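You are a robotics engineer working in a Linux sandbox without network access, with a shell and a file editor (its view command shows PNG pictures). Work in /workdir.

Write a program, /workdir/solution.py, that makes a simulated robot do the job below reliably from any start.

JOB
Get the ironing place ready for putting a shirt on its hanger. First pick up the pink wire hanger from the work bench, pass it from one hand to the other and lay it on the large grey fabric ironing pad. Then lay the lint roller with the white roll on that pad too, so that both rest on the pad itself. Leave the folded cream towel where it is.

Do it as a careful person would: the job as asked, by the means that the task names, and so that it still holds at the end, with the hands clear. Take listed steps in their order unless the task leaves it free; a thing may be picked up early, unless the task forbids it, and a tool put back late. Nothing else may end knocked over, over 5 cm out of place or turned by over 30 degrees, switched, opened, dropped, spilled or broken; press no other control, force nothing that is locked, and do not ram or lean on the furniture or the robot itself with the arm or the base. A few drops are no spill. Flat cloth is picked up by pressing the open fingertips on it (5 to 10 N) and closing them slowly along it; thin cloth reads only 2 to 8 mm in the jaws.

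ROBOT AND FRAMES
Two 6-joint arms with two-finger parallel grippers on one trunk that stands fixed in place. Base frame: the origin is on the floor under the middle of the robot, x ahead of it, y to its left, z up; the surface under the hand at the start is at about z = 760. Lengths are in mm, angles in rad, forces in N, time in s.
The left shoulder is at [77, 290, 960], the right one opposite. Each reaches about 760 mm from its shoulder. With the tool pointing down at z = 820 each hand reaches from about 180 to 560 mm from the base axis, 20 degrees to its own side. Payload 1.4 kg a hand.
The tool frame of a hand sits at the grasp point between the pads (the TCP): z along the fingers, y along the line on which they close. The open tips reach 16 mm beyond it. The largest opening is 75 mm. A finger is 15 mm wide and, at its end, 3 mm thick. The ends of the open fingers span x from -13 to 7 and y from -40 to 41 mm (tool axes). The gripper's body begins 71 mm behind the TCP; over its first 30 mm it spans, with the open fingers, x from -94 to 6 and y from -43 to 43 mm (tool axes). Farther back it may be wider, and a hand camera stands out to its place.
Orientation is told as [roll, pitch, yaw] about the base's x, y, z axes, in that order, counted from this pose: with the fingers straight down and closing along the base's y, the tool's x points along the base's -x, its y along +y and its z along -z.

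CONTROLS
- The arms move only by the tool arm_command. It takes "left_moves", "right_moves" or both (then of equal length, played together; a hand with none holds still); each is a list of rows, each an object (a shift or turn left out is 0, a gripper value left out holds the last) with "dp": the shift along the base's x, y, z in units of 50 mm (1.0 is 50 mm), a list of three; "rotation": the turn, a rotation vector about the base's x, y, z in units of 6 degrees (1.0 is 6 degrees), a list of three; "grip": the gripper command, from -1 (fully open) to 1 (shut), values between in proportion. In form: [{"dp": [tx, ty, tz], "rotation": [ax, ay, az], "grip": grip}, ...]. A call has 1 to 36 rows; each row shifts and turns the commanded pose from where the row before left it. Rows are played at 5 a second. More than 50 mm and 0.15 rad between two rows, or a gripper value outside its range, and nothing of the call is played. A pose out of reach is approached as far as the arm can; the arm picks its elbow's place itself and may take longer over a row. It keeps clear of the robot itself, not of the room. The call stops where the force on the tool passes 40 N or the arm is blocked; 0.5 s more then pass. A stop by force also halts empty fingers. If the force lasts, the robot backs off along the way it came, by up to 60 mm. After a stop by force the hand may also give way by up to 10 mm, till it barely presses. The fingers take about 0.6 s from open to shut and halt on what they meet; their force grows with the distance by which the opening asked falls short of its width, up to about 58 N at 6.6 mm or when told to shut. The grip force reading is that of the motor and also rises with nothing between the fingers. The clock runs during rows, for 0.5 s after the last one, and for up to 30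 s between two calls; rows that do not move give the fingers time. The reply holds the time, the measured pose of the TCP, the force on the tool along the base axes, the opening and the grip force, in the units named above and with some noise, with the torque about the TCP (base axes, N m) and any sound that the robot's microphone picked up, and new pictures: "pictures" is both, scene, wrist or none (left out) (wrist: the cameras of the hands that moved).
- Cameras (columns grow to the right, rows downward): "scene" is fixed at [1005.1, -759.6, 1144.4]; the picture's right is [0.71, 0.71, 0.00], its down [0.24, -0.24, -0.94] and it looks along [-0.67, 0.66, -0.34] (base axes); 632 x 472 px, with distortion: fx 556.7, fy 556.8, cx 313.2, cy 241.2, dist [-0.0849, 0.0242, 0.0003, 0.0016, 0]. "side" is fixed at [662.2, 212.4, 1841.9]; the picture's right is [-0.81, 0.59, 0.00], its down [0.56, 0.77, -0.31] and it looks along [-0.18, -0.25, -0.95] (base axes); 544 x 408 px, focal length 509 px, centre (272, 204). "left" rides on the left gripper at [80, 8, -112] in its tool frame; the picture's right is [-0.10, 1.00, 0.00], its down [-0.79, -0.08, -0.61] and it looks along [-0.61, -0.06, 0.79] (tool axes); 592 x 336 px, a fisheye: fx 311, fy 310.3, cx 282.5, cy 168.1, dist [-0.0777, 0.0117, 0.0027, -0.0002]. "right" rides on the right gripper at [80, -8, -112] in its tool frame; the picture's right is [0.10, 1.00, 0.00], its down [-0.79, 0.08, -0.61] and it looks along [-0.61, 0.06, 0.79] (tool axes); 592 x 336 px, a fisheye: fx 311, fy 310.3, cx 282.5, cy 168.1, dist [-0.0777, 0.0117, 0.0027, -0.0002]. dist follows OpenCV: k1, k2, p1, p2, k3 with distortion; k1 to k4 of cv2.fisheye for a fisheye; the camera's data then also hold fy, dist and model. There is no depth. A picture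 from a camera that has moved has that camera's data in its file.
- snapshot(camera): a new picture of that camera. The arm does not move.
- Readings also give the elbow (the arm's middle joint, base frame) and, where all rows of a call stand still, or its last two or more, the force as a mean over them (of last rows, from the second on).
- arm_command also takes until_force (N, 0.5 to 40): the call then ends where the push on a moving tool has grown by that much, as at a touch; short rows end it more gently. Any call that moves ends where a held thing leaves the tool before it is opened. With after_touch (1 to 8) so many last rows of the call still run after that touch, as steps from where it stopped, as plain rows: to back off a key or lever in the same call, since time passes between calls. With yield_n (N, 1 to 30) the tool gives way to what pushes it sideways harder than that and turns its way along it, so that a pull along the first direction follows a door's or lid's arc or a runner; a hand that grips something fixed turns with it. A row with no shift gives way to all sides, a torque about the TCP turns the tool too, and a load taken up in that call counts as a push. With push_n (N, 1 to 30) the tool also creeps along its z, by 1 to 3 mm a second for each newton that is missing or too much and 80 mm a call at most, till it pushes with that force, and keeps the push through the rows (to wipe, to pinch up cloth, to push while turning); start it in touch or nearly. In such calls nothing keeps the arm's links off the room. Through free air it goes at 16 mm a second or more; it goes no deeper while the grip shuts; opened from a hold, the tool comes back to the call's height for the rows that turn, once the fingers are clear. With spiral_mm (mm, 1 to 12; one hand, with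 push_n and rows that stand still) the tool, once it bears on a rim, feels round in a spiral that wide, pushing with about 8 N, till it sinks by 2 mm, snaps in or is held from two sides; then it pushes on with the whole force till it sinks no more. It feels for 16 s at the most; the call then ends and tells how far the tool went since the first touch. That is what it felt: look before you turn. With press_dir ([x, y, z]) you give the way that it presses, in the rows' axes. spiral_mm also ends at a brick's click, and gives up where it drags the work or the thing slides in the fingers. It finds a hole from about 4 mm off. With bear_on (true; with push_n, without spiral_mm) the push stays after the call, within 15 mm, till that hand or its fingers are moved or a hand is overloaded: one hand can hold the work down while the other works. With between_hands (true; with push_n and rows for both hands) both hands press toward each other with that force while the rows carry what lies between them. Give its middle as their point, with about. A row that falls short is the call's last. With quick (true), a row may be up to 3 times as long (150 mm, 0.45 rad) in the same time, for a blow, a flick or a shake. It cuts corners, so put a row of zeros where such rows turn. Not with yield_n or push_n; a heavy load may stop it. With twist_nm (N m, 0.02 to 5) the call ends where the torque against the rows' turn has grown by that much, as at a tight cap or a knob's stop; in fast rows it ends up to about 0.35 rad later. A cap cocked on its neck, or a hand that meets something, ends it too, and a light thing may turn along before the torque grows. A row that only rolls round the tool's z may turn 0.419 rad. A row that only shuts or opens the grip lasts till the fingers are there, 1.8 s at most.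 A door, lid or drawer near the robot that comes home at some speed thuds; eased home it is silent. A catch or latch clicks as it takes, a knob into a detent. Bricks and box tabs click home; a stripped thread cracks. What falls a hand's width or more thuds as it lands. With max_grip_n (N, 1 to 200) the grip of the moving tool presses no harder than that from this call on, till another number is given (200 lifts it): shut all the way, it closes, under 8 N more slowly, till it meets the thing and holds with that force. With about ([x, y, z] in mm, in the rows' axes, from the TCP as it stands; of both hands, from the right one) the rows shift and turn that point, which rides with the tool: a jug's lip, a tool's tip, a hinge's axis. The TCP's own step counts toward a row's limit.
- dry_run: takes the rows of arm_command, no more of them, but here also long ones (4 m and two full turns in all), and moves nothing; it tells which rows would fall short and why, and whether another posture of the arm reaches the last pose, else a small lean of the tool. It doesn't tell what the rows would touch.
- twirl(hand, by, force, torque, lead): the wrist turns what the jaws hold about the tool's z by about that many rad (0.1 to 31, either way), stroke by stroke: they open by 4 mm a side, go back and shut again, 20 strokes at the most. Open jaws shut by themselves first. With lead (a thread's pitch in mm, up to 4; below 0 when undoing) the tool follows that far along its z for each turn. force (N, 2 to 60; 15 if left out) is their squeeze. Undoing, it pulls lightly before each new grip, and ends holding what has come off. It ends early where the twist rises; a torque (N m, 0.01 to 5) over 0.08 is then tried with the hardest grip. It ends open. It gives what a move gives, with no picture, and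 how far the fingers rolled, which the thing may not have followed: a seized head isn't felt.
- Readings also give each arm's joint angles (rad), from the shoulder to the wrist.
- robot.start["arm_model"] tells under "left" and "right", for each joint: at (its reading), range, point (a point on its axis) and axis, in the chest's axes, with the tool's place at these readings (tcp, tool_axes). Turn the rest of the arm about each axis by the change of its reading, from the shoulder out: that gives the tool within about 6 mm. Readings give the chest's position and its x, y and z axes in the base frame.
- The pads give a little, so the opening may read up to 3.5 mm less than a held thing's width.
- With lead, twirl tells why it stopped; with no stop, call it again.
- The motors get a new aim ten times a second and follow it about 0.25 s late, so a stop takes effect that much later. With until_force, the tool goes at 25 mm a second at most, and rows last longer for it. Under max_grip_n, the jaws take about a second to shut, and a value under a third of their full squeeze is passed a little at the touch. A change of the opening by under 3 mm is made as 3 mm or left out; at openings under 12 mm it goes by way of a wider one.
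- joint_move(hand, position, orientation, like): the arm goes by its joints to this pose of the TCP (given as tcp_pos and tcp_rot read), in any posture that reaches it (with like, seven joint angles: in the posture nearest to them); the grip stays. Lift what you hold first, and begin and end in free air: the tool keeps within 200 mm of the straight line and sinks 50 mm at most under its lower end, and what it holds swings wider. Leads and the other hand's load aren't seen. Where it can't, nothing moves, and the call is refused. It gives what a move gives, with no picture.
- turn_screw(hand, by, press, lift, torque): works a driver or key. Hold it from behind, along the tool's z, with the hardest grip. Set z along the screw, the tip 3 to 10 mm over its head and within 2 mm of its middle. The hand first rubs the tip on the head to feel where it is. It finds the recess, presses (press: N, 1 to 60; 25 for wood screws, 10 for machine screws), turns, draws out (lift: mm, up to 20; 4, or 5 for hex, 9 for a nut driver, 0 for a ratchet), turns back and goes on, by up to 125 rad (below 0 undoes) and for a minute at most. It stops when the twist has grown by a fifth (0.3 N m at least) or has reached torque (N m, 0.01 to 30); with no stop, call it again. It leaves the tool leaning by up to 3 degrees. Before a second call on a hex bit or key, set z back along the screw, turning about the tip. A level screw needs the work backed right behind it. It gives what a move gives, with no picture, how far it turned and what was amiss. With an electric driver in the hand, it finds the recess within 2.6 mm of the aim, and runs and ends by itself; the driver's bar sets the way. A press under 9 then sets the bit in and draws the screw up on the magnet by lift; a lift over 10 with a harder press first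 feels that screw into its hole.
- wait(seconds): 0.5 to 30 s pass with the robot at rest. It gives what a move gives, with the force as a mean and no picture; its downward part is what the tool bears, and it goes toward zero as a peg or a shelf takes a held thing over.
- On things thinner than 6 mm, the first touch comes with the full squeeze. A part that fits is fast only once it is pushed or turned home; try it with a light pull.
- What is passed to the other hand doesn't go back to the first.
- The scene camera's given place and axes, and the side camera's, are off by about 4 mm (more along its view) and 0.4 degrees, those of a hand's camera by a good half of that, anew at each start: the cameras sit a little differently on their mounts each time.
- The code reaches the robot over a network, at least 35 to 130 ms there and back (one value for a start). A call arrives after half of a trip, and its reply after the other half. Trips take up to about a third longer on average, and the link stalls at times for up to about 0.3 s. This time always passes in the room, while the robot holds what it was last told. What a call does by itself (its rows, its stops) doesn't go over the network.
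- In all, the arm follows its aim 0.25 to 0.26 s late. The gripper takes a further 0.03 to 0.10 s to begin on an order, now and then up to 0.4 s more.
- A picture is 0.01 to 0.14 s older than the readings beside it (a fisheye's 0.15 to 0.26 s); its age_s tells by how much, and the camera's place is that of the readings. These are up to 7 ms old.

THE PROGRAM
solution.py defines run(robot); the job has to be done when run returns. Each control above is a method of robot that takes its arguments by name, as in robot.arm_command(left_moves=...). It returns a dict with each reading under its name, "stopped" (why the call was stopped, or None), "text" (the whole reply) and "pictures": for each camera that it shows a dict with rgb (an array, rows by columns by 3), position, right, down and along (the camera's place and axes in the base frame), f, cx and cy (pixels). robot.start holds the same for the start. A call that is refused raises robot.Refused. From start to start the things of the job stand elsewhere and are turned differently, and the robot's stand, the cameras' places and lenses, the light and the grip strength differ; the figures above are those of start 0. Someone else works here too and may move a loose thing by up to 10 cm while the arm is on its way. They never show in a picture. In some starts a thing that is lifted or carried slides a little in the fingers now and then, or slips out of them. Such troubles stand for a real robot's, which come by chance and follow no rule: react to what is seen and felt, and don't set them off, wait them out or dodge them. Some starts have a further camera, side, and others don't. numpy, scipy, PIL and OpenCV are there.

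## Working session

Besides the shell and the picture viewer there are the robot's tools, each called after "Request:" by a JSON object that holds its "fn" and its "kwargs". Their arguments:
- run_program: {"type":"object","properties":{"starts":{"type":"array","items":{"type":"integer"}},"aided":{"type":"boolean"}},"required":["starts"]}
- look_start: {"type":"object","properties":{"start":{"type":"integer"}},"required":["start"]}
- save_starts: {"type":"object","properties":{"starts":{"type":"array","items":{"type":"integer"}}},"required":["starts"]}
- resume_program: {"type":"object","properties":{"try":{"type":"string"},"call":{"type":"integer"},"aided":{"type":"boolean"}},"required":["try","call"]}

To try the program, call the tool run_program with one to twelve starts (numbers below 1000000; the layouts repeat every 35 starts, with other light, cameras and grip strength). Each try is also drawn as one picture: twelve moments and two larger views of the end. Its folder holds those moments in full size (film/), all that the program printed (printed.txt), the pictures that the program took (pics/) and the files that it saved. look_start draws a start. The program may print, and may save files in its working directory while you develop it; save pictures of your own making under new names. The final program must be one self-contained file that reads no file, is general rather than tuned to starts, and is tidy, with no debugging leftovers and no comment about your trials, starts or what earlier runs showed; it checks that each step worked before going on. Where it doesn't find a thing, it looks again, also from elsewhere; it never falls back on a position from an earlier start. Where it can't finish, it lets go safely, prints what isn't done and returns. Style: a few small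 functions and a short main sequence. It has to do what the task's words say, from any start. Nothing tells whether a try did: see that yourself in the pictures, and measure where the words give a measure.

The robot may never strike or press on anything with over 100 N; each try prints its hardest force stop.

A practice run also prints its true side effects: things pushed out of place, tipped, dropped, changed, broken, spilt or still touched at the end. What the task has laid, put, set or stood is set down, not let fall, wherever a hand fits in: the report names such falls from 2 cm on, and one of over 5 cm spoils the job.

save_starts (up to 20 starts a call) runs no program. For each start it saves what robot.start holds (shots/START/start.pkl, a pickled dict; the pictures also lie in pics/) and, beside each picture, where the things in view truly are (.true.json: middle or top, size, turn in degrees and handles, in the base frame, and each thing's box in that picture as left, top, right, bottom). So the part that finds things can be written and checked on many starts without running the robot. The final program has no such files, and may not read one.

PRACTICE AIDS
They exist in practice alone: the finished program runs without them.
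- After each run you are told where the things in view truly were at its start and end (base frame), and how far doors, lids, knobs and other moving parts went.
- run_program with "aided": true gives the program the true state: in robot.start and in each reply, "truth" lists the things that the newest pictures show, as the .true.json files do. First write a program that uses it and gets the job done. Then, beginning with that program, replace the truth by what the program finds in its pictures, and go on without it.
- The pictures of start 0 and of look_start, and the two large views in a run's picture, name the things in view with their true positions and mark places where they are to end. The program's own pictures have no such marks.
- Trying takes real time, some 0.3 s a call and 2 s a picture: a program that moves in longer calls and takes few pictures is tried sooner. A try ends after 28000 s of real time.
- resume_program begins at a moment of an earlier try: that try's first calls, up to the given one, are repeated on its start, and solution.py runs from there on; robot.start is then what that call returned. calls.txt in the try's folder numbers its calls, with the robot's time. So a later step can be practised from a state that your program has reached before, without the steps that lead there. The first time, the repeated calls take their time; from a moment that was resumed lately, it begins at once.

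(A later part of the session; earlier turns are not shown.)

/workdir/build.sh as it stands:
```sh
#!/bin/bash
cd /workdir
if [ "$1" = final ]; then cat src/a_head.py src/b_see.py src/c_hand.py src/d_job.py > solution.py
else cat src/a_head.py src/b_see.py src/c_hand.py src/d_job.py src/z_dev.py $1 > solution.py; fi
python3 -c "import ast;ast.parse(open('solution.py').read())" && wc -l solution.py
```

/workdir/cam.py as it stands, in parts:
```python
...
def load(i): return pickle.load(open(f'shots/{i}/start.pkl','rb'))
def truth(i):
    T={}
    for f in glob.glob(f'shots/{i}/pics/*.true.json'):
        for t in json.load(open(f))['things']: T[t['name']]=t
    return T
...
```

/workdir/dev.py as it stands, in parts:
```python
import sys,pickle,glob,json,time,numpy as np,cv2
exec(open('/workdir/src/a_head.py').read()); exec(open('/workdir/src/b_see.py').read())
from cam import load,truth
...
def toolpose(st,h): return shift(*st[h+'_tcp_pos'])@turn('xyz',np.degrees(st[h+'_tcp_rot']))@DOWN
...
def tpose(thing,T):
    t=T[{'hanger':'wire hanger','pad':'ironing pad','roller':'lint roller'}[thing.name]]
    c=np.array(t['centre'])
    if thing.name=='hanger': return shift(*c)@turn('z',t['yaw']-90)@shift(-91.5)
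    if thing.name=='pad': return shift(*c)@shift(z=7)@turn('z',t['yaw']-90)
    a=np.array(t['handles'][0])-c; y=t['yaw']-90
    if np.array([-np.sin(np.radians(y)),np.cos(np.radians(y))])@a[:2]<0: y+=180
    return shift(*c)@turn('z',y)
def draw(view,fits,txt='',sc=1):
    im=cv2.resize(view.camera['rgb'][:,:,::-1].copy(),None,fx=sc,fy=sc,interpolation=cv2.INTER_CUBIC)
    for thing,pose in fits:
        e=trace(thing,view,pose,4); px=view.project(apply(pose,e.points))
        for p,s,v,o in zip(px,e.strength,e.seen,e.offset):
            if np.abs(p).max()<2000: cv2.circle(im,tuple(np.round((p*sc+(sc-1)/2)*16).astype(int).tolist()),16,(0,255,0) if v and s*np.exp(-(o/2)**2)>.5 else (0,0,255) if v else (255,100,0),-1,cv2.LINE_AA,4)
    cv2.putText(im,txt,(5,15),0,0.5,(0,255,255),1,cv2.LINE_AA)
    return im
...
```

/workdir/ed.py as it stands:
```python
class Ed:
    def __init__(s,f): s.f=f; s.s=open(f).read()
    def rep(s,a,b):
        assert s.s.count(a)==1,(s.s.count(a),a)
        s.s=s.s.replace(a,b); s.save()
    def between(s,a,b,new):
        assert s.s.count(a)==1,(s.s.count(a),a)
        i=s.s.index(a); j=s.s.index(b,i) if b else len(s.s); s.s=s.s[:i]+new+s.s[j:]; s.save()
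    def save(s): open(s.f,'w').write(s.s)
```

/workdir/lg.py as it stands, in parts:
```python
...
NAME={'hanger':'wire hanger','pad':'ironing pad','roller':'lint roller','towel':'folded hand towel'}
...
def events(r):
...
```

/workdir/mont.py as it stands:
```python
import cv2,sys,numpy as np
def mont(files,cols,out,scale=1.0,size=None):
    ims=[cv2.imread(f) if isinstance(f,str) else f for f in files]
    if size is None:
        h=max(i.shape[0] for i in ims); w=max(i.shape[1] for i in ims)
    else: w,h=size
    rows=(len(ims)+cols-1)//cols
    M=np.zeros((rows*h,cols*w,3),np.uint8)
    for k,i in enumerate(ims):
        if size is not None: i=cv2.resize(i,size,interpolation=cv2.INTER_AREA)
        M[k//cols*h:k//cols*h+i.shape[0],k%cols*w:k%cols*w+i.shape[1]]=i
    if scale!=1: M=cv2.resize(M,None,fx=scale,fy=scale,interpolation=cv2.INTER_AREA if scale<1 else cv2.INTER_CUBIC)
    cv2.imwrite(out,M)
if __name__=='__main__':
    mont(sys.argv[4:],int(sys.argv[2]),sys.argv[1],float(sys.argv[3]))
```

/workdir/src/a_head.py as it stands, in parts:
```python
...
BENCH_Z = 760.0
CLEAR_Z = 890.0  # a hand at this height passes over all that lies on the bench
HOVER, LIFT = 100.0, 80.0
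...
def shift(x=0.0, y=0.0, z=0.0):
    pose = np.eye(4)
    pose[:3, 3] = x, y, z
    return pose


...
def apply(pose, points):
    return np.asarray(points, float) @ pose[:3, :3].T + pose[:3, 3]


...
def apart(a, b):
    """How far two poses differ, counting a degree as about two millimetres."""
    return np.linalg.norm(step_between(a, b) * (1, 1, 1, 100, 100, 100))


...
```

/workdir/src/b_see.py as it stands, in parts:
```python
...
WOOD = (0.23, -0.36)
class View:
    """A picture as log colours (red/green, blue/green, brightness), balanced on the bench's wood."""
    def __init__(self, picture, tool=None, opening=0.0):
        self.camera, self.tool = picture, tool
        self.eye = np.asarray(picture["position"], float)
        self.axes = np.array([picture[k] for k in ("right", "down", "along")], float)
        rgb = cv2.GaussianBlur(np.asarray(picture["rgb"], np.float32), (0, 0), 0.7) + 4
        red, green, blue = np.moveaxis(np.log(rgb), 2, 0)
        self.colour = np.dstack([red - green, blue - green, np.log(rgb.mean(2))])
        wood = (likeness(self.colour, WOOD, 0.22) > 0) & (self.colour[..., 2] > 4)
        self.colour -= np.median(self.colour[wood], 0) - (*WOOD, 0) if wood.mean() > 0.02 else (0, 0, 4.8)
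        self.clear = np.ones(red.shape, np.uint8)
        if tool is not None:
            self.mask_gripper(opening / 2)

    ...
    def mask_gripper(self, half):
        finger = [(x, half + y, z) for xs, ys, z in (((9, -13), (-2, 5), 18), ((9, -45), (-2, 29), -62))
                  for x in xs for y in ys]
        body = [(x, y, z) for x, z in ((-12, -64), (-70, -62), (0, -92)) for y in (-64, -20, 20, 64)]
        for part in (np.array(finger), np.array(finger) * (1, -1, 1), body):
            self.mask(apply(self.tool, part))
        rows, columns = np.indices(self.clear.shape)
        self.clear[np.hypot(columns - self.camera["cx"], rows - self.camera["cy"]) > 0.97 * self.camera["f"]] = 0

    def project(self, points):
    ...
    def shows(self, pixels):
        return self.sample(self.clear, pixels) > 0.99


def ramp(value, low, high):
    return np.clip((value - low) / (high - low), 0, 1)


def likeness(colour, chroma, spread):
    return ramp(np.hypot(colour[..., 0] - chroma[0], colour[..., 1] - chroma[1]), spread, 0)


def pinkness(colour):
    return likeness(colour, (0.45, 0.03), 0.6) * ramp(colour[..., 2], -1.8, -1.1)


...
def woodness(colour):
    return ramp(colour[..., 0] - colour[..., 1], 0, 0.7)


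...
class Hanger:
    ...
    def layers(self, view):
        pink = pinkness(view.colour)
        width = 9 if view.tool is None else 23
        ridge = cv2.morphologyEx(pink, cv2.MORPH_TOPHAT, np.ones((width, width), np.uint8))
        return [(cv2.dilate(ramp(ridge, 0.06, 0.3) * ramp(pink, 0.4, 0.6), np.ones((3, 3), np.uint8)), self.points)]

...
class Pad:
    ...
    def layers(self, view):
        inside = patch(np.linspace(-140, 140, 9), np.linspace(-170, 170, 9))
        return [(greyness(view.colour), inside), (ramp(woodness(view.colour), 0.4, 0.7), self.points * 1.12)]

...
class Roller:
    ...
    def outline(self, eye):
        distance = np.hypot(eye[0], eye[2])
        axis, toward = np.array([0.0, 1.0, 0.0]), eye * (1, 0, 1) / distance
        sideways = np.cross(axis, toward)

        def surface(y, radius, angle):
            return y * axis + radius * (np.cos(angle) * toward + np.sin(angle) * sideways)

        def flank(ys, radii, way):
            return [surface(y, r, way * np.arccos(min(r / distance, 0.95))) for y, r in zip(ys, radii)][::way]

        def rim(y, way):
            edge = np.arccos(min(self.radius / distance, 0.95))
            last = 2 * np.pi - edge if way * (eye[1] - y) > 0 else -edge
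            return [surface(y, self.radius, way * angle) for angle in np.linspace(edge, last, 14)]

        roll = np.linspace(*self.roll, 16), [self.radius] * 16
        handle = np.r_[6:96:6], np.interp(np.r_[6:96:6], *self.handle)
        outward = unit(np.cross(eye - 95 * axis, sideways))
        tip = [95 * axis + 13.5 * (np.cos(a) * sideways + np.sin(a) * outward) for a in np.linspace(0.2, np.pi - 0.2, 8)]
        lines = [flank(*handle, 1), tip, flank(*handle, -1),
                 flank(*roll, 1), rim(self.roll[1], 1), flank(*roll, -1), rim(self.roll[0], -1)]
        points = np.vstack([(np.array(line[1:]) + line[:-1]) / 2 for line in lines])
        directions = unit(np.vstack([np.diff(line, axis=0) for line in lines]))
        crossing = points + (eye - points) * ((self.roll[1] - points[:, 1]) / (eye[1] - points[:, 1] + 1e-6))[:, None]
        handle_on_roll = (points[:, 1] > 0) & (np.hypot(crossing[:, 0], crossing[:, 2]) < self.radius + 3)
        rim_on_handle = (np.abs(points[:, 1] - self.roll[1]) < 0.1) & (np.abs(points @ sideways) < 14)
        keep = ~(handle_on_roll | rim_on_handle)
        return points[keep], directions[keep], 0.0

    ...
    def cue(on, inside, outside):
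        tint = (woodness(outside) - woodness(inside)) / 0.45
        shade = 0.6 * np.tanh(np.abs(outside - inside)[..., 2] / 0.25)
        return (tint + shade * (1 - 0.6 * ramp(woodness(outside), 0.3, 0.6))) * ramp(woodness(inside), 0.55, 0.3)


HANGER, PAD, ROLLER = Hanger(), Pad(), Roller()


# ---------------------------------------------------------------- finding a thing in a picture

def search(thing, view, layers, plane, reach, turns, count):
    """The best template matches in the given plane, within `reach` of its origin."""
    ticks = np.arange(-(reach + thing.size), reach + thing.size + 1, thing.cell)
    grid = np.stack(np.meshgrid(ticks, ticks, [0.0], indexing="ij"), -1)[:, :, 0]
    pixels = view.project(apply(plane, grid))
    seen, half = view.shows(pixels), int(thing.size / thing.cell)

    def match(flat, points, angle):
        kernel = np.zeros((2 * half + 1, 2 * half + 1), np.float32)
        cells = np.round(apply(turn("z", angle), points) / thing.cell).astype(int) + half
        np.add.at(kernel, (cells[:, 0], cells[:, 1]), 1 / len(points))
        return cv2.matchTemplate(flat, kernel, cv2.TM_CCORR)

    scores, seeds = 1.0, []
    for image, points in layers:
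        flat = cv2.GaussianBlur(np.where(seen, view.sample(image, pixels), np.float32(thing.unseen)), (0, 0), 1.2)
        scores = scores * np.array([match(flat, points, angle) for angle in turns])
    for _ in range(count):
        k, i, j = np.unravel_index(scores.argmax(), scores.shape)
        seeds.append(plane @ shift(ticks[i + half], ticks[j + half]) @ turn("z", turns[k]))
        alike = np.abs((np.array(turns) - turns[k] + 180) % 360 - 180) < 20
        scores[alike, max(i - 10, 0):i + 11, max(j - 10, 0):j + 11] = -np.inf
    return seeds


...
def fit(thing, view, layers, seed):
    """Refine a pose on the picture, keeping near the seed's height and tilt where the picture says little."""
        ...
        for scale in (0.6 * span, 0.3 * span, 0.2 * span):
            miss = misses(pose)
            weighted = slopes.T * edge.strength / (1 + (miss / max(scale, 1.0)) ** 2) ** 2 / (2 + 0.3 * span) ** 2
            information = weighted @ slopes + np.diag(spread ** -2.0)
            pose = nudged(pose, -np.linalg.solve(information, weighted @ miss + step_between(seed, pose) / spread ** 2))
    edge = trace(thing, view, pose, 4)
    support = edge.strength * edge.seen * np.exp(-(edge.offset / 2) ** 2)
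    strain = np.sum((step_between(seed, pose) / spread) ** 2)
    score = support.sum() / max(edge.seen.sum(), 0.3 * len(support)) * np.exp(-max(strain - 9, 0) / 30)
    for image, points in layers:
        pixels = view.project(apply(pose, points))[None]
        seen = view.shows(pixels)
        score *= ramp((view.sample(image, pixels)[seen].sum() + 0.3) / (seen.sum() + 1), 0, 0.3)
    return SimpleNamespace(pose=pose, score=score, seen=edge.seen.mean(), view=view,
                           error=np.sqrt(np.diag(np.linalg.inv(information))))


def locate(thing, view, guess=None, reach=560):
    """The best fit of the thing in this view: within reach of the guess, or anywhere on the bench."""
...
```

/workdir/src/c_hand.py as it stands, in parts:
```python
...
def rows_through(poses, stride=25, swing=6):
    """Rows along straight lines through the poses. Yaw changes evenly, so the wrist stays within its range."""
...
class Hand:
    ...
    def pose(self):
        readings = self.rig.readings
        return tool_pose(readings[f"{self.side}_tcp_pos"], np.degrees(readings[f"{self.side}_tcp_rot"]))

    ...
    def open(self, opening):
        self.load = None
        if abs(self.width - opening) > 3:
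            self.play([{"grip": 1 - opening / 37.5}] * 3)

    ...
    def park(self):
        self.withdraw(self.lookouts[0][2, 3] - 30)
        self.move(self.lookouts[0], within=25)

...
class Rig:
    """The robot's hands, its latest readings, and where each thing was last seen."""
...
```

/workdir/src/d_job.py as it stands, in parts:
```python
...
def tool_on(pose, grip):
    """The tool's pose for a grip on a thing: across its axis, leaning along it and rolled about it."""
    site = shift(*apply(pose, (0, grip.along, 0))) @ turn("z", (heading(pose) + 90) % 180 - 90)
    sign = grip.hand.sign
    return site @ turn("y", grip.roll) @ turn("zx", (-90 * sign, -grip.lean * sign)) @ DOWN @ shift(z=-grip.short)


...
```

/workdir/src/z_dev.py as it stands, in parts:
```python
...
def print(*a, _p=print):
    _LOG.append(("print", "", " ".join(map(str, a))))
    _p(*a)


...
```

View /workdir/v/a.png

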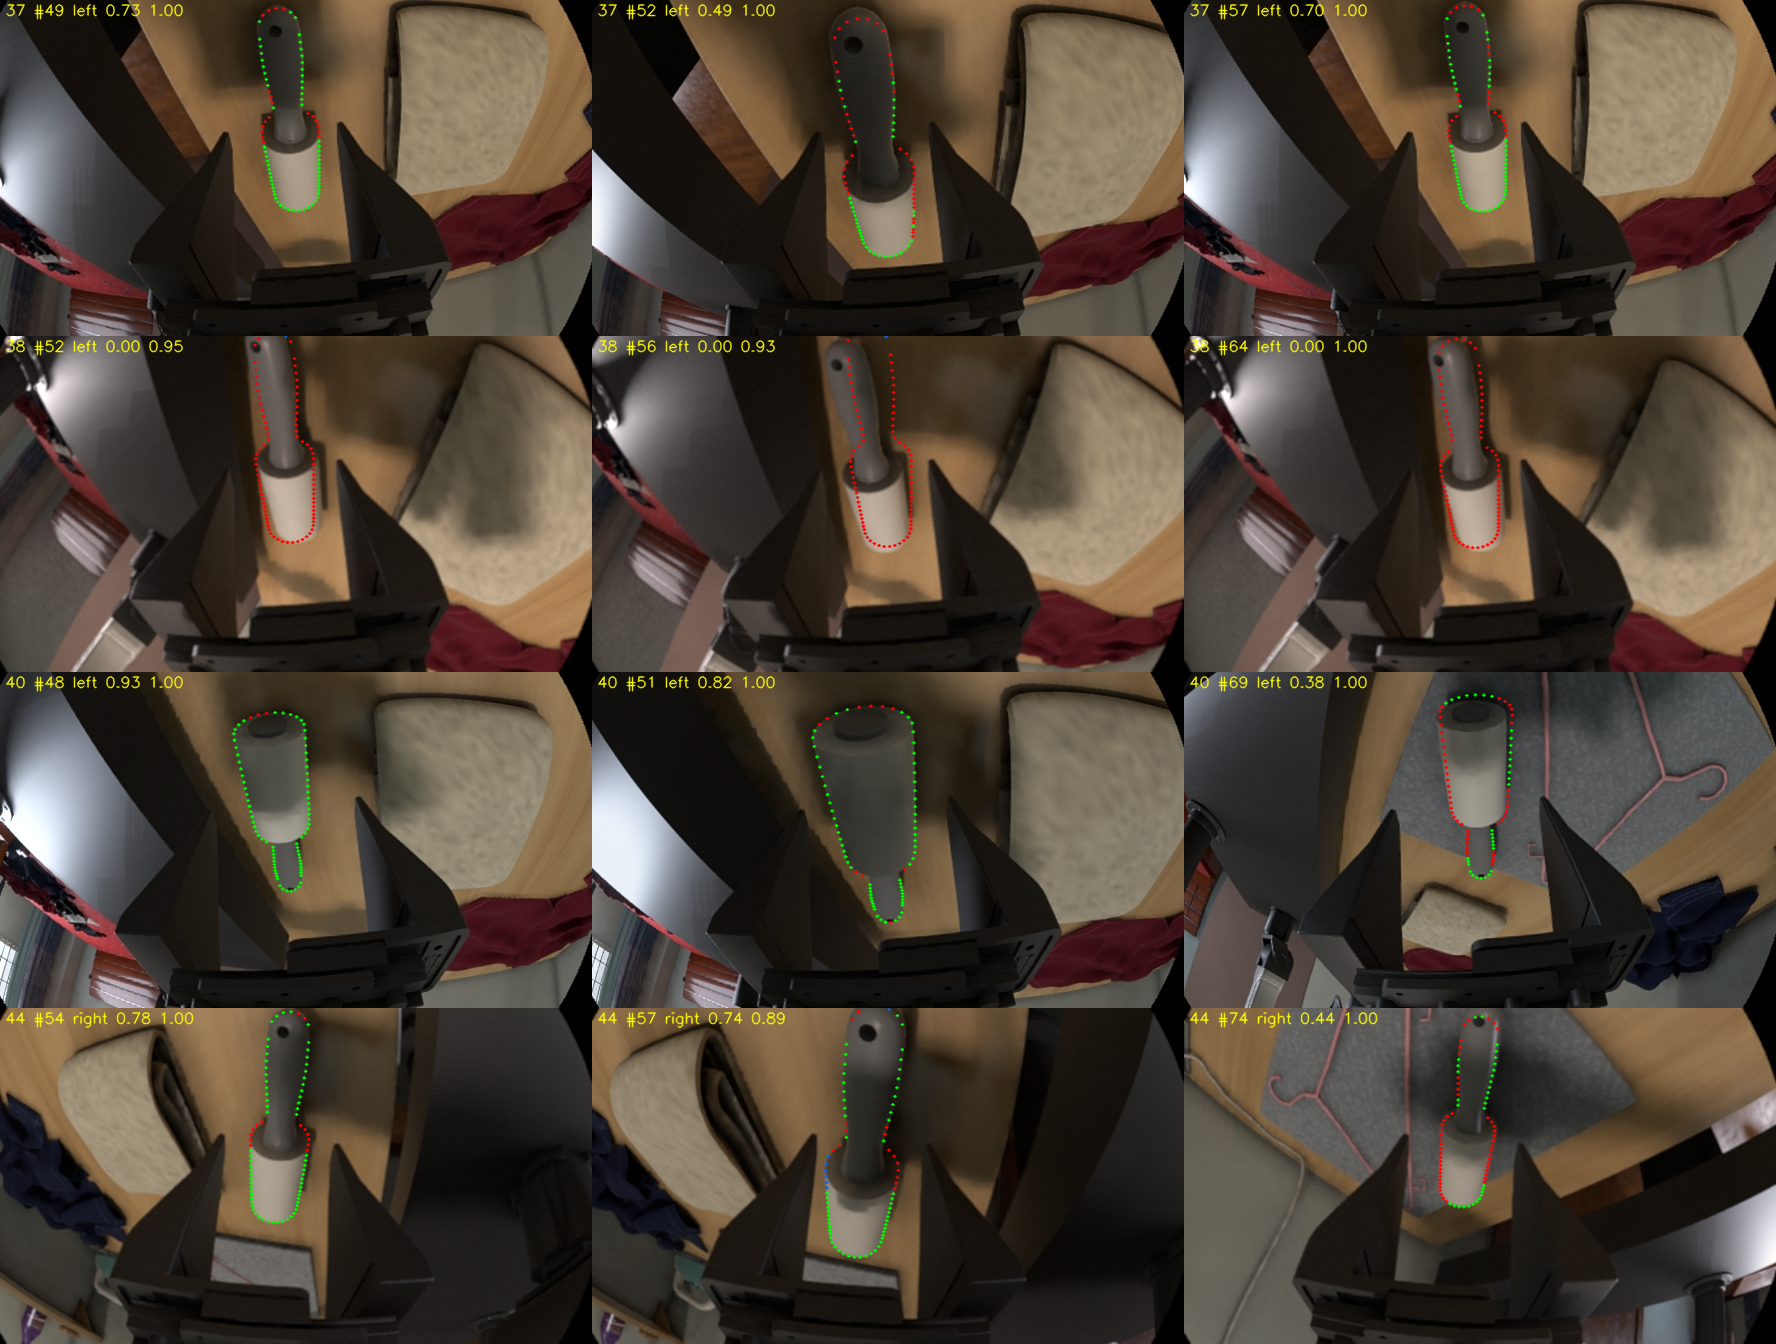

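```bash
cd /workdir && cat > t8.py <<'E'
from lg import *
from cam import load
def raw(p):
    rgb=cv2.GaussianBlur(np.asarray(p['rgb'],np.float32),(0,0),0.7)+4
    r,g,b=np.moveaxis(np.log(rgb),2,0); return np.dstack([r-g,b-g,np.log(rgb.mean(2))])
def old(c):
    w=(likeness(c,WOOD,0.22)>0)&(c[...,2]>4); return np.median(c[w],0)
def new(c):
    px=c[::3,::3].reshape(-1,3); px=px[px[:,2]>4.2]; m=np.array([0.33,-0.46,0])
    for rad in (0.16,0.13,0.1,0.1,0.1,0.08,0.08,0.08):
        w=likeness(px,m,rad)>0
        if w.any(): m=np.median(px[w],0)
    return m,w.sum()/c[::3,::3,0].size
np.set_printoptions(precision=2)
for r in (38,40):
    for e in events(r):
        if e.kind=='snapshot' and e.n<62 and e.view[0]=='left': c=raw(e.view[1]); print(r,e.n,e.view[0],old(c),*new(c))
A={}
for i in range(35):
    for k,p in load(i)['pictures'].items(): c=raw(p); A.setdefault(k,[]).append(np.r_[old(c),new(c)[0],new(c)[1]])
for k,a in A.items(): print(k,np.min(a,0),np.max(a,0))
E
python3 t8.py
```

```text
38 23 left [ 0.27 -0.38  4.71] [ 0.28 -0.39  4.71] 0.21194083694083693
38 27 left [ 0.26 -0.38  4.78] [ 0.27 -0.39  4.79] 0.23570526695526695
38 36 left [ 0.28 -0.4   4.75] [ 0.28 -0.41  4.75] 0.14989177489177488
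38 43 left [ 0.28 -0.4   4.73] [ 0.28 -0.41  4.74] 0.17500901875901875
38 47 left [ 0.27 -0.39  4.8 ] [ 0.28 -0.4   4.81] 0.15282287157287158
38 52 left [ 0.14 -0.24  4.66] [ 0.27 -0.39  4.79] 0.09907106782106782
38 56 left [ 0.15 -0.23  4.78] [ 0.27 -0.39  4.74] 0.10376082251082251
38 60 left [ 0.27 -0.39  4.77] [ 0.28 -0.4   4.78] 0.15882034632034633
40 23 left [ 0.21 -0.35  4.61] [ 0.21 -0.35  4.62] 0.17712842712842713
40 27 left [ 0.21 -0.35  4.58] [ 0.21 -0.35  4.6 ] 0.21275252525252525
40 36 left [ 0.22 -0.37  4.51] [ 0.22 -0.38  4.52] 0.1534090909090909
40 43 left [ 0.21 -0.37  4.58] [ 0.22 -0.37  4.59] 0.1719877344877345
40 48 left [ 0.21 -0.35  4.64] [ 0.21 -0.35  4.67] 0.1606240981240981
40 51 left [ 0.21 -0.34  4.43] [ 0.21 -0.35  4.48] 0.09311868686868686
40 59 left [ 0.19 -0.34  4.45] [ 0.21 -0.35  4.59] 0.07733585858585859
scene [ 0.16 -0.46  4.58  0.18 -0.47  4.37  0.01] [ 0.32 -0.31  4.93  0.37 -0.33  4.94  0.27]
right [ 0.16 -0.45  4.42  0.16 -0.45  4.43  0.21] [ 0.29 -0.32  5.12  0.29 -0.32  5.14  0.52]
left [ 0.16 -0.42  4.34  0.17 -0.45  4.36  0.15] [ 0.29 -0.33  4.88  0.3  -0.34  4.89  0.25]
side [ 0.15 -0.41  4.56  0.16 -0.5   4.27  0.03] [ 0.28 -0.29  4.9   0.42 -0.29  4.9   0.29]
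```

```bash
cd /workdir && python3 - <<'E'
from ed import Ed
e=Ed('src/b_see.py')
e.between("        wood = (likeness(self.colour, WOOD, 0.22)","        self.clear = np.ones",'''        self.colour -= wood_colour(self.colour) - (*WOOD, 0)
''')
e.rep('''def pinkness(colour):''','''def wood_colour(colour):
    """The wood's colour in this picture, approached from the warm side so that cream cloth isn't taken for it."""
    pixels = colour[::3, ::3].reshape(-1, 3)
    wood = np.array([0.27, -0.42, 4.7])
    for spread in (0.15, 0.1, 0.1, 0.08, 0.08):
        alike = (likeness(pixels, wood, spread) > 0) & (pixels[:, 2] > 4.2)
        if alike.mean() > 0.005:
            wood = np.median(pixels[alike], 0)
    return wood


def pinkness(colour):''')
E
cat > mkset.py <<'E'
from lg import *
from cam import load,truth
from dev import toolpose
import os
S=[]
for i in range(35):
    s=load(i);T=truth(i)
    for c,p in s['pictures'].items(): S.append((f's{i}',(c,p,toolpose(s,c),s[c+'_width']) if c in('left','right') else (c,p),T,'start'))
for d in sorted(glob.glob('runs/*')):
    r=os.path.basename(d)
    if int(r[:3])<9 or r[:3]=='010' or not os.path.exists(d+'/log.pkl'): continue
    last=[]
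    for e in events(r):
        if e.kind=='snapshot' and e.T and e.view[0] in('left','right'):
            key=(e.view[2][:3,3],np.array(e.T[NAME['roller']]['centre']))
            if any(np.abs(key[0]-k[0]).max()<12 and np.abs(key[1]-k[1]).max()<5 for k in last): continue
            last.append(key); S.append((f'{r[:3]}_{r[9:]}#{e.n}',e.view,e.T,e.where))
pickle.dump(S,open('set.pkl','wb')); print(len(S))
E
python3 mkset.py; python3 - <<'E'
import sys; sys.path.insert(0,'/workdir')
from lg import *
S=pickle.load(open('set.pkl','rb'))
def raw(p):
    rgb=cv2.GaussianBlur(np.asarray(p['rgb'],np.float32),(0,0),0.7)+4
    r,g,b=np.moveaxis(np.log(rgb),2,0); return np.dstack([r-g,b-g,np.log(rgb.mean(2))])
def old(c):
    w=(likeness(c,WOOD,0.22)>0)&(c[...,2]>4); return np.median(c[w],0)
for n,v,T,w in S:
    c=raw(v[1]); a,b=old(c),wood_colour(c)
    if np.abs(a-b)[:2].max()>0.045: print(n,v[0],a.round(2).tolist(),b.round(2).tolist())
print([t for n,v,T,w in S[-1:] for k,t in T.items() if k=='lint roller'])
E
```

```text
252
s6 side [0.23000000417232513, -0.4000000059604645, 4.769999980926514] [0.23000000417232513, -0.44999998807907104, 4.809999942779541]
009_0#62 left [0.20999999344348907, -0.3400000035762787, 4.710000038146973] [0.23000000417232513, -0.44999998807907104, 4.710000038146973]
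011_37#49 left [0.25, -0.3700000047683716, 4.690000057220459] [0.27000001072883606, -0.41999998688697815, 4.650000095367432]
011_37#52 left [0.2199999988079071, -0.33000001311302185, 4.679999828338623] [0.25999999046325684, -0.4000000059604645, 4.590000152587891]
011_38#52 left [0.14000000059604645, -0.23999999463558197, 4.659999847412109] [0.27000001072883606, -0.38999998569488525, 4.789999961853027]
[{'name': 'lint roller', 'centre': [207.0, -185.0, 786.0], 'size': [217.0, 51.0, 51.0], 'yaw': 91.0, 'tilt': 0, 'foot_top_z': [760.0, 811.0], 'handles': [[208.0, -241.0, 786.0]]}]
```

```bash
cd /workdir && cat > ev.py <<'E'
from lg import *
from multiprocessing import Pool
cv2.setNumThreads(1)
S=pickle.load(open('set.pkl','rb'))
def job(k):
    n,v,T,w=S[k]; view=View(*v[1:]); g=tpose(ROLLER,T); L=ROLLER.layers(view)
    vis=view.shows(view.project(apply(g,ROLLER.points))[None]).mean()
    f=locate(ROLLER,view,g,45); far=lambda p:apart(p,g)>75
    bad=[(0,0,g)]
    if 'pick_up/check' not in w and 'set_down' not in w:
        seeds=[s for z in ROLLER.levels for s in search(ROLLER,view,L,shift(450,0,z),560,np.arange(-180,180,8),4)]
        fits=[fit(ROLLER,view,L,s) for s in seeds]
        for i in range(2): fits.append(fit(ROLLER,view,L,max([x for x in fits if far(x.pose)]or fits,key=lambda x:x.score*x.seen**.3).pose))
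        bad+=[(x.score,x.seen,x.pose) for x in fits if far(x.pose) and x.seen>0.5]
        glob_ok=any(not far(x.pose) and x.score>0.8*f.score for x in fits)
    else: glob_ok=None
    return dict(k=k,n=n,c=v[0],w=w,vis=vis,score=f.score,seen=f.seen,pose=f.pose,off=apart(f.pose,g),bad=max(bad,key=lambda b:b[0]),glob=glob_ok,z=g[2,3],dist=np.linalg.norm(view.eye-g[:3,3]))
def kind(r):
    if r['c'] in('side','scene'): return r['c']
    if r['glob'] is None and r['z']>810: return 'held'
    return ('pad' if r['z']>795 else 'bench')+('_near' if r['dist']<300 else '_far')
if __name__=='__main__':
    ks=[k for k,s in enumerate(S) if s[1][0]!='scene' or k%5==0]
    R=Pool(2).map(job,ks); pickle.dump(R,open('ev.pkl','wb'))
    for kd in sorted({kind(r) for r in R}):
        r=[x for x in R if kind(x)==kd]; v=[x for x in r if x['vis']>0.6]
        print(f'{kd:10s}',len(v),'true',np.percentile([x['score'] for x in v],[0,10,25,50]).round(2).tolist(),'false',np.percentile([x['bad'][0] for x in r],[50,90,100]).round(2).tolist(),'global missed',sum(x['glob'] is False for x in v),'low',[(x['k'],round(float(x['score']),2)) for x in sorted(v,key=lambda x:x['score'])[:3]],'hi',[(x['k'],round(float(x['bad'][0]),2)) for x in sorted(r,key=lambda x:-x['bad'][0])[:2]])
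E
cat > evs.py <<'E'
from ev import *
R={r['k']:r for r in pickle.load(open('ev.pkl','rb'))}; ims=[]
for a in sys.argv[1:]:
    r=R[int(a.rstrip('b'))]; p,s=(r['bad'][2],r['bad'][0]) if a[-1]=='b' else (r['pose'],r['score'])
    ims.append(draw(View(*S[r['k']][1][1:]),[(ROLLER,p)],f"{a} {r['n']} {s:.2f}"))
mont(ims,3,'v/a.png',size=(592,336) if len({i.shape for i in ims})>1 else None)
E
export OMP_NUM_THREADS=1; time python3 ev.py
```

```text
bench_far  101 true [0.25, 0.64, 0.69, 0.77] false [0.33, 0.48, 0.65] global missed 14 low [(184, 0.25), (193, 0.45), (221, 0.46)] hi [(220, 0.65), (81, 0.57)]
bench_near 16 true [0.65, 0.7, 0.74, 0.79] false [0.33, 0.42, 0.49] global missed 4 low [(195, 0.65), (149, 0.68), (251, 0.72)] hi [(223, 0.49), (143, 0.42)]
held       9 true [0.34, 0.42, 0.45, 0.51] false [0.0, 0.0, 0.0] global missed 0 low [(233, 0.34), (231, 0.44), (151, 0.45)] hi [(150, 0.0), (151, 0.0)]
pad_far    11 true [0.22, 0.22, 0.28, 0.38] false [0.29, 0.55, 0.56] global missed 5 low [(215, 0.22), (241, 0.22), (237, 0.24)] hi [(236, 0.56), (167, 0.56)]
pad_near   8 true [0.22, 0.27, 0.32, 0.35] false [0.3, 0.33, 0.4] global missed 4 low [(152, 0.22), (218, 0.29), (165, 0.33)] hi [(239, 0.4), (217, 0.33)]
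scene      7 true [0.42, 0.46, 0.49, 0.5] false [0.38, 0.4, 0.41] global missed 2 low [(80, 0.42), (40, 0.48), (60, 0.5)] hi [(60, 0.41), (40, 0.39)]
side       35 true [0.68, 0.84, 0.86, 0.9] false [0.39, 0.57, 0.71] global missed 2 low [(51, 0.68), (131, 0.76), (99, 0.82)] hi [(35, 0.71), (15, 0.64)]
real	1m38.478s
user	3m6.520s
sys	0m3.461s
```

```bash
cd /workdir && python3 - <<'E'
from ed import Ed
e=Ed('src/b_see.py')
e.between('''        tint = (woodness(outside)''','''

HANGER, PAD''','''        step = outside - inside
        warmer = step[..., 0] - step[..., 1]
        contrast = np.tanh(np.hypot(step[..., 2], warmer) / 0.13)
        return (0.6 * contrast + 0.4 * ramp(warmer, 0.05, 0.35)) * (1 - 0.7 * ramp(woodness(inside), 0.45, 0.75))
''')
e.rep('''        def rim(y, way):
            edge = np.arccos(min(self.radius / distance, 0.95))
            last = 2 * np.pi - edge if way * (eye[1] - y) > 0 else -edge
            return [surface(y, self.radius, way * angle) for angle in np.linspace(edge, last, 14)]
''','''        def rim(y, way):
            edge = np.arccos(min(self.radius / distance, 0.95))
            return [surface(y, self.radius, way * angle) for angle in np.linspace(edge, -edge, 14)]

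        def cap(y, way):
            edge = np.arccos(min(self.radius / distance, 0.95))
            return [surface(y, self.radius, way * angle) for angle in np.linspace(edge, 2 * np.pi - edge, 10)]
''')
e.rep('''rim(self.roll[0], -1)]
''','''rim(self.roll[0], -1)]
        lines += [cap(y, way) for y, way in zip(self.roll, (-1, 1)) if way * (eye[1] - y) > 0]
''')
e.rep('''        rim_on_handle = (np.abs(points[:, 1] - self.roll[1]) < 0.1) & (np.abs(points @ sideways) < 14)
''','''        rim_on_handle = (np.abs(points[:, 1] - self.roll[1]) < 0.1) & (np.abs(points @ sideways) < 14)
        rim_on_handle &= (points @ toward < 0) | (eye[1] > 4 * distance)
''')
E
export OMP_NUM_THREADS=1; time python3 ev.py
```

```text
bench_far  101 true [0.32, 0.77, 0.83, 0.86] false [0.39, 0.69, 0.86] global missed 12 low [(184, 0.32), (193, 0.55), (221, 0.65)] hi [(81, 0.86), (117, 0.85)]
bench_near 16 true [0.79, 0.82, 0.84, 0.86] false [0.33, 0.62, 0.82] global missed 5 low [(246, 0.79), (162, 0.81), (195, 0.82)] hi [(246, 0.82), (223, 0.8)]
held       9 true [0.36, 0.51, 0.64, 0.67] false [0.0, 0.0, 0.0] global missed 0 low [(151, 0.36), (206, 0.54), (163, 0.64)] hi [(150, 0.0), (151, 0.0)]
pad_far    11 true [0.44, 0.68, 0.71, 0.77] false [0.44, 0.69, 0.85] global missed 6 low [(214, 0.44), (235, 0.68), (237, 0.7)] hi [(173, 0.85), (240, 0.75)]
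pad_near   8 true [0.78, 0.79, 0.8, 0.83] false [0.34, 0.5, 0.68] global missed 8 low [(165, 0.78), (208, 0.79), (219, 0.8)] hi [(219, 0.68), (239, 0.5)]
scene      7 true [0.62, 0.65, 0.67, 0.69] false [0.44, 0.48, 0.51] global missed 1 low [(80, 0.62), (0, 0.66), (40, 0.67)] hi [(40, 0.51), (120, 0.46)]
side       35 true [0.75, 0.9, 0.92, 0.93] false [0.5, 0.62, 0.79] global missed 2 low [(51, 0.75), (59, 0.88), (99, 0.89)] hi [(35, 0.79), (55, 0.71)]
real	1m36.457s
user	3m6.473s
sys	0m3.294s
```

```bash
cd /workdir && python3 - <<'E'
from ev import *
R=pickle.load(open('ev.pkl','rb'))
print([(r['k'],round(float(r['bad'][0]),2),I(r['bad'][2][:3,3])) for r in R if r['bad'][0]>0.66])
print([(r['k'],r['n'],r['c'],round(float(r['score']),2),int(r['off'])) for r in R if r['glob'] is False and r['vis']>.6 and kind(r)[:5]=='bench'])
E
python3 evs.py 81b 246b 173b 219b 184 151 214 165 35b
```

```text
[(14, 0.69, '1091 -512 762'), (21, 0.82, '969 585 768'), (25, 0.82, '1057 553 781'), (29, 0.82, '980 591 767'), (35, 0.79, '274 24 785'), (45, 0.67, '934 601 792'), (55, 0.71, '232 96 786'), (65, 0.66, '877 553 777'), (81, 0.86, '984 594 765'), (85, 0.78, '1005 602 753'), (89, 0.8, '914 549 767'), (93, 0.7, '964 588 776'), (97, 0.84, '1024 595 762'), (109, 0.83, '916 595 765'), (117, 0.85, '990 592 785'), (125, 0.84, '927 590 751'), (137, 0.79, '896 585 758'), (173, 0.85, '415 294 776'), (209, 0.69, '252 247 793'), (219, 0.68, '0 62 836'), (221, 0.66, '221 -186 768'), (223, 0.8, '937 572 787'), (240, 0.75, '960 583 754'), (246, 0.82, '996 580 769')]
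[(38, 's9', 'left', 0.85, 31), (62, 's15', 'left', 0.69, 31), (90, 's22', 'left', 0.92, 2), (105, 's26', 'right', 0.81, 25), (161, '011_36#47', 'left', 0.9, 14), (162, '011_36#50', 'left', 0.81, 12), (184, '011_37#66', 'left', 0.32, 30), (189, '011_38#23', 'left', 0.8, 14), (193, '011_38#47', 'left', 0.55, 31), (196, '011_40#7', 'right', 0.77, 19), (197, '011_40#11', 'right', 0.67, 45), (201, '011_40#27', 'left', 0.79, 14), (204, '011_40#48', 'left', 0.91, 16), (244, '011_53#11', 'right', 0.9, 36), (246, '011_53#19', 'right', 0.79, 30), (248, '011_53#27', 'left', 0.78, 16), (251, '011_53#50', 'left', 0.88, 11)]
```

View /workdir/v/a.png

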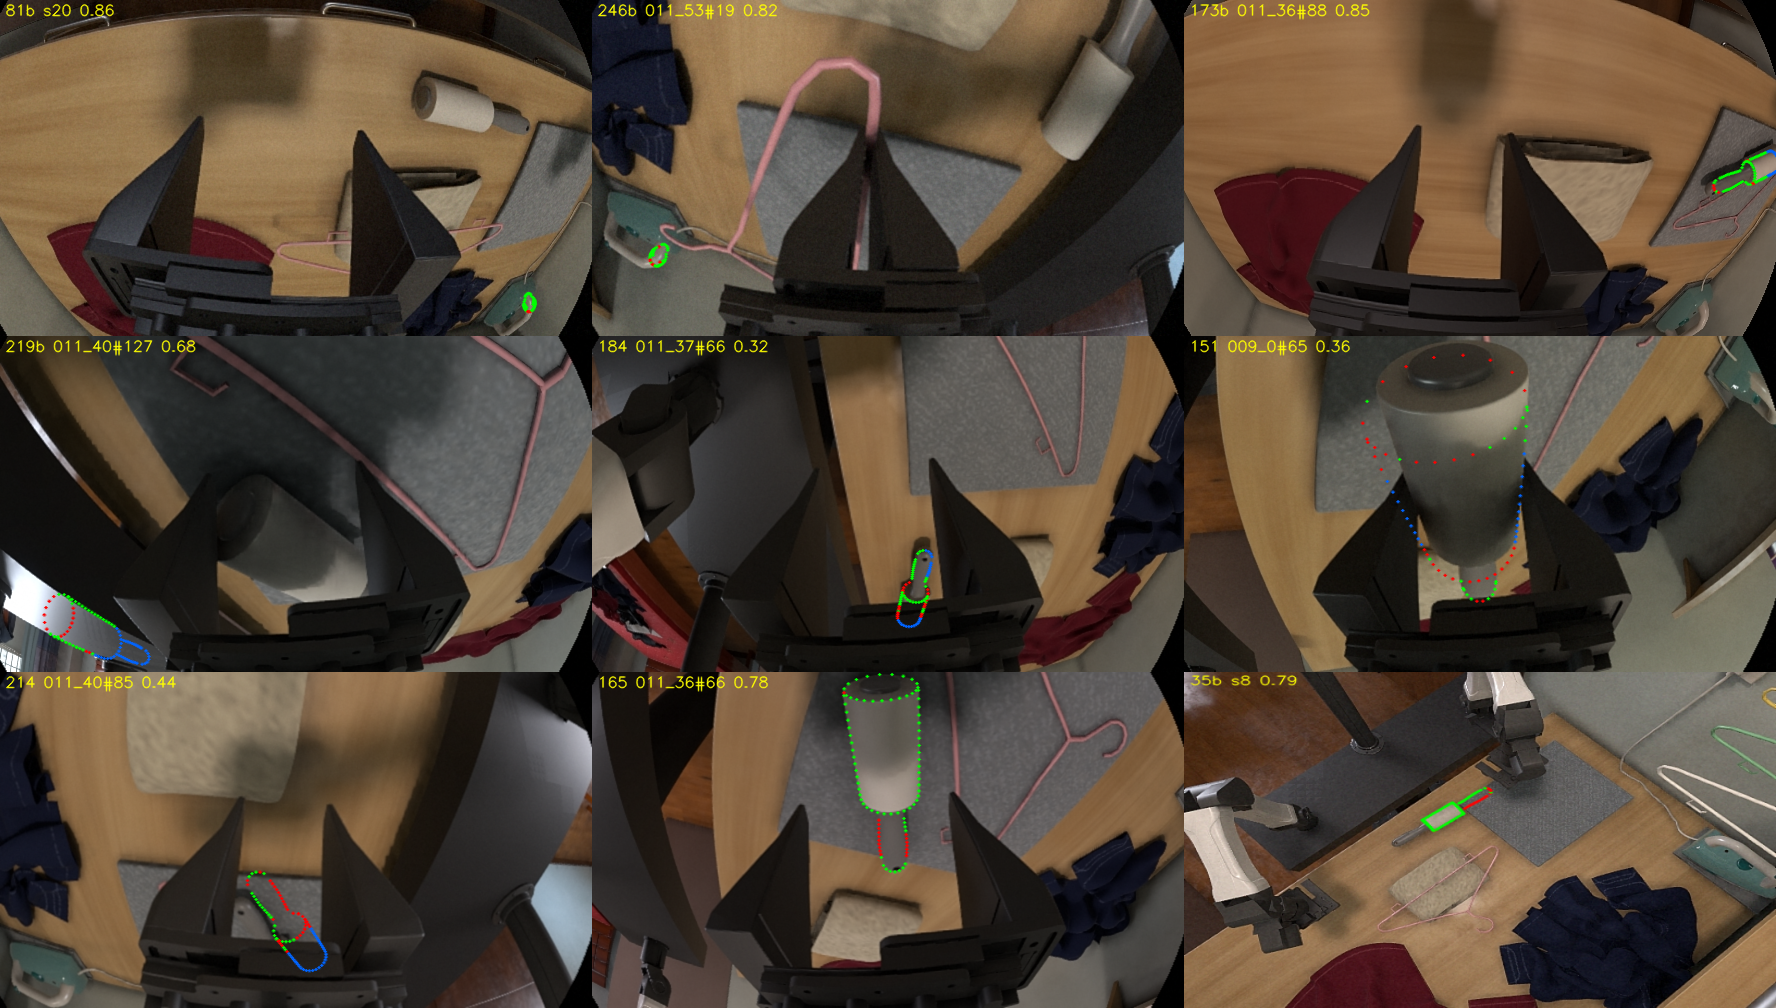

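```bash
cd /workdir && python3 - <<'E'
from ed import Ed
e=Ed('src/b_see.py')
e.rep('''    scores, seeds = 1.0, []
''','''    scores, seeds = in_work_area(apply(plane, grid[half:-half, half:-half])), []
''')
e.rep('''def search(thing''','''def in_work_area(points):
    return np.all((points > WORK_AREA[0]) & (points < WORK_AREA[1]), -1)


def search(thing''')
e.rep("    score = support.sum() / max(edge.seen.sum(), 0.3 * len(support)) * np.exp(-max(strain - 9, 0) / 30)\n","    score = support.sum() / max(edge.seen.sum(), 0.3 * len(support)) * np.exp(-max(strain - 9, 0) / 30)\n    score *= in_work_area(pose[:3, 3])\n")
e.rep("((-12, -64), (-70, -62), (0, -92))","((-12, -62), (-70, -58), (0, -92))")
e=Ed('src/a_head.py')
e.rep('''CLEAR_Z =''','''WORK_AREA = (160, -650, 735), (780, 550, 980)  # opposite corners
CLEAR_Z =''')
E
export OMP_NUM_THREADS=1; python3 ev.py; python3 lg.py s 40 118 130 | cut -c1-200; python3 lg.py s 53 44 62 | cut -c1-200
```

```text
bench_far  101 true [0.23, 0.77, 0.83, 0.86] false [0.37, 0.58, 0.66] global missed 8 low [(184, 0.23), (193, 0.62), (221, 0.65)] hi [(97, 0.66), (221, 0.66)]
bench_near 16 true [0.79, 0.82, 0.84, 0.86] false [0.29, 0.45, 0.68] global missed 1 low [(246, 0.79), (162, 0.81), (195, 0.82)] hi [(230, 0.68), (143, 0.58)]
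held       9 true [0.36, 0.49, 0.56, 0.67] false [0.0, 0.0, 0.0] global missed 0 low [(151, 0.36), (233, 0.52), (206, 0.56)] hi [(150, 0.0), (151, 0.0)]
pad_far    10 true [0.42, 0.65, 0.71, 0.77] false [0.39, 0.61, 0.85] global missed 5 low [(214, 0.42), (235, 0.68), (237, 0.7)] hi [(173, 0.85), (209, 0.69)]
pad_near   8 true [0.78, 0.79, 0.81, 0.84] false [0.35, 0.44, 0.45] global missed 8 low [(165, 0.78), (208, 0.79), (152, 0.81)] hi [(211, 0.45), (234, 0.44)]
scene      7 true [0.62, 0.65, 0.67, 0.69] false [0.44, 0.48, 0.51] global missed 1 low [(80, 0.62), (0, 0.66), (40, 0.67)] hi [(40, 0.51), (120, 0.46)]
side       35 true [0.75, 0.9, 0.92, 0.93] false [0.49, 0.57, 0.79] global missed 2 low [(51, 0.75), (59, 0.88), (99, 0.89)] hi [(35, 0.79), (55, 0.71)]
118 184s move l n5 [276 239 882|0 -15 -98] F[0 -1 -2] w72.6 
119   find side roller r45 0.38/1.00 [282 148 731 h-180] d[15 -6 -1 0 0 8] [301 157 800 y118 t0]
119   find side roller r140 0.38/1.00 [282 148 731 h-180] d[15 -6 -1 0 0 8] [301 157 800 y118 t0]
119   find side roller r560 0.41/1.00 [6 331 786 h162]  [301 157 800 y118 t0]
120   find scene roller r45 0.38/1.00 [275 229 729 h167] d[7 75 -3 1 -1 -6] [301 157 800 y118 t0]
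120   find scene roller r140 0.36/1.00 [277 309 723 h155] d[9 154 -9 1 -1 -18] [301 157 800 y118 t0]
120   find scene roller r560 0.38/1.00 [248 269 785 h-131]  [301 157 800 y118 t0]
121 189s pick_up/find/views/move l n7 [231 280 990|0 0 -90] F[-1 1 -2] w72.6 
122   find left roller r45 0.18/0.87 [284 91 718 h179] d[16 -64 -15 1 0 6] [301 157 800 y118 t0]
122   find left roller r140 0.17/1.00 [255 105 735 h162] d[-13 -50 2 1 -1 -10] [301 157 800 y118 t0]
122   find left roller r560 0.40/0.50 [300 155 803 h-156]  [301 157 800 y118 t0]
123   find right roller r45 0.66/0.81 [273 186 706 h172] d[5 31 -26 -3 0 -1] [301 157 800 y118 t0]
124   GRIP hand=left along=-45 opening=72 lean=15 roll=0 short=5
125 193s pick_up/take/close_in/move l n10 [281 260 821|0 -14 -97] F[-1 0 1] w72.6 stopped in row 10 (left hand): the force on the tool passed its limit 
126 194s pick_up/take/close_in/move l n3 [280 260 804|-1 -14 -98] F[-1 -1 2] w72.6 
127   close_in left roller r45 0.11/1.00 [271 166 712 h153] d[-1 -20 6 0 -1 -19] [299 149 800 y116 t16]
127   close_in left roller r140 0.18/0.95 [232 174 703 h-152] d[-41 -12 -3 -2 5 35] [299 149 800 y116 t16]
127   close_in left roller r560 0.32/0.78 [-98 20 805 h175]  [299 149 800 y116 t16]
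127   >> Setback: the left hand doesn't see the roller.
128 198s move l n6 [285 279 884|0 -14 -98] F[0 0 -2] w72.6 
128   >> Not done: lay_roller
129 200s withdraw/move l n6 [289 299 959|0 -14 -98] F[-2 -1 -2] w72.6 
130 201s move l n5 [234 280 994|1 -1 -90] F[2 0 1] w72.6 
44   find left hanger r45 0.99/0.64 [337 182 779 h35] d[2 3 0 0 0 0] [413 224 776 y123 t90]
44   find left pad r45 1.00/0.54 [370 191 776 h1] d[1 2 -1 0 0 0] [370 180 767 y90 t0]
45   find side roller r560 0.29/1.00 [-9 -382 786 h48]  [207 -185 786 y91 t0]
46   find scene roller r560 0.87/1.00 [208 -185 783 h-179]  [207 -185 786 y91 t0]
47 66s pick_up/take/choose_grip/choose_grip/open l n3 [305 236 909|-5 -13 -54] F[1 -1 0] w72.3 
48   GRIP hand=left along=-45 opening=72 lean=22 roll=30 short=12
49 70s pick_up/take/close_in/move l n16 [264 -94 879|-31 -19 -78] F[-5 5 -1] w72.3 
50   close_in left roller r45 0.68/1.00 [196 -206 779 h-177] d[-12 -21 -4 0 0 2] [207 -185 786 y91 t0]
51   dry left hand would fall short: row 1 (row 1: the arm would meet the robot's body; short by 22.0 mm and 0.0 rad; no clear posture reac
52   dry left hand would fall short: row 2, 3 (row 2: the arm would meet the robot's body; short by 25.0 mm and 0.0 rad; another posture of
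53 72s pick_up/take/choose_grip/choose_grip/open r n3 [242 -468 996|-1 -1 45] F[-1 0 -2] w52.5 
54   dry right hand would fall short: row 3, 4, 5, 6, 7, 8 (row 3: the arm would meet the robot's body; short by 61.0 mm and 0.0 rad; no cl
55   dry left hand would fall short: row 2, 3 (row 2: the arm would meet the robot's body; short by 28.0 mm and 0.0 rad; another posture of
56   dry left hand would fall short: row 2, 3 (row 2: the arm would meet the robot's body; short by 25.0 mm and 0.0 rad; another posture of
57   dry right hand would fall short: row 3, 4, 5, 6, 7, 8 (row 3: the arm would meet the robot's body; short by 64.0 mm and 0.0 rad; no cl
58   dry left hand would fall short: row 2, 3, 4 (row 2: the arm would meet the robot's body; short by 28.0 mm and 0.0 rad; another posture
59   dry right hand would fall short: row 3, 4, 5, 6, 7, 8 (row 3: the arm would meet the robot's body; short by 58.0 mm and 0.0 rad; no cl
60   dry left hand would fall short: row 2, 3, 4 (row 2: the arm would meet the robot's body; short by 47.0 mm and 0.0 rad; another posture
61   dry left hand would fall short: row 2, 3 (row 2: the arm would meet the robot's body; short by 22.0 mm and 0.0 rad; another posture of
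62   dry left hand would fall short: row 2, 3, 4 (row 2: the arm would meet the robot's body; short by 43.0 mm and 0.0 rad; another posture
```

```bash
cd /workdir && cat > src/x2.py <<'E'

def _experiment(robot):
    import re
    rig=Rig(robot); out={}
    for hand in rig.hands: hand.park()
    for hand in rig.hands:
        for opening in (38,62):
            hand.open(opening)
            for y in ((-260,-190,-100) if hand.sign<0 else (-240,-140)):
                for lean in (-10,0,10,20,30) if hand.sign<0 else (10,20,30):
                    for roll in (0,10,20,30,40):
                        g=SimpleNamespace(hand=hand,along=0,lean=lean,roll=roll,short=8)
                        a,b=tool_on(shift(270,y,786),g),tool_on(shift(150,y,786),g)
                        rows=rows_through([hand.pose,shift(z=80)@a,a],200,45); n=len(rows)
                        t=robot._robot.dry_run(**{hand.side+'_moves':rows+rows_through([a,b],200,45)})['text']
                        m=re.search(r'\(row (\d+): (.*?); short by ([\d.]+)',t)
                        out[hand.side,opening,y,lean,roll]=150 if not m else 150+float(m[3]) if int(m[1])>n else -1
    _pickle.dump(out,open('map.pkl','wb'))
E
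./build.sh src/x2.py
```

```text
856 solution.py
```

Request:
{"fn": "run_program", "kwargs": {"starts": [53], "aided": true}}

```text
start 53: the program ran to its end; ended at 36 s after 216 calls; force stops 0; side effects: none; picture: runs/012_start53/film.png
truly, at the start (base frame, mm): wire hanger middle [484.0, -250.0, 818.0], turned 90.0 degrees; ironing pad middle [370.0, 180.0, 767.0], turned 90.0 degrees; lint roller middle [207.0, -185.0, 786.0], turned 91.0 degrees; folded hand towel middle [395.0, -241.0, 787.0], turned 90.0 degrees; iron cord middle [487.0, 421.0, 916.0]; bench light switch rocker middle [180.0, 445.0, 1243.0], turned to 7.0 degrees (shut -7.0, open 7.0)
truly, at the end (base frame, mm): wire hanger middle [484.0, -250.0, 818.0], turned 90.0 degrees; ironing pad middle [370.0, 180.0, 767.0], turned 90.0 degrees; lint roller middle [207.0, -185.0, 786.0], turned 91.0 degrees; iron cord middle [487.0, 421.0, 916.0]; bench light switch rocker middle [180.0, 445.0, 1243.0], turned to 7.0 degrees (shut -7.0, open 7.0); folded hand towel middle [395.0, -241.0, 787.0], turned 90.0 degrees; iron plug middle [430.0, 448.0, 1300.0], turned 0.0 degrees
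truly, parts that move: bench light switch rocker turns from -7 (shut) to 7 (open) degrees: 7 at the start, 7 to 7 on the way, 7 at the end
```

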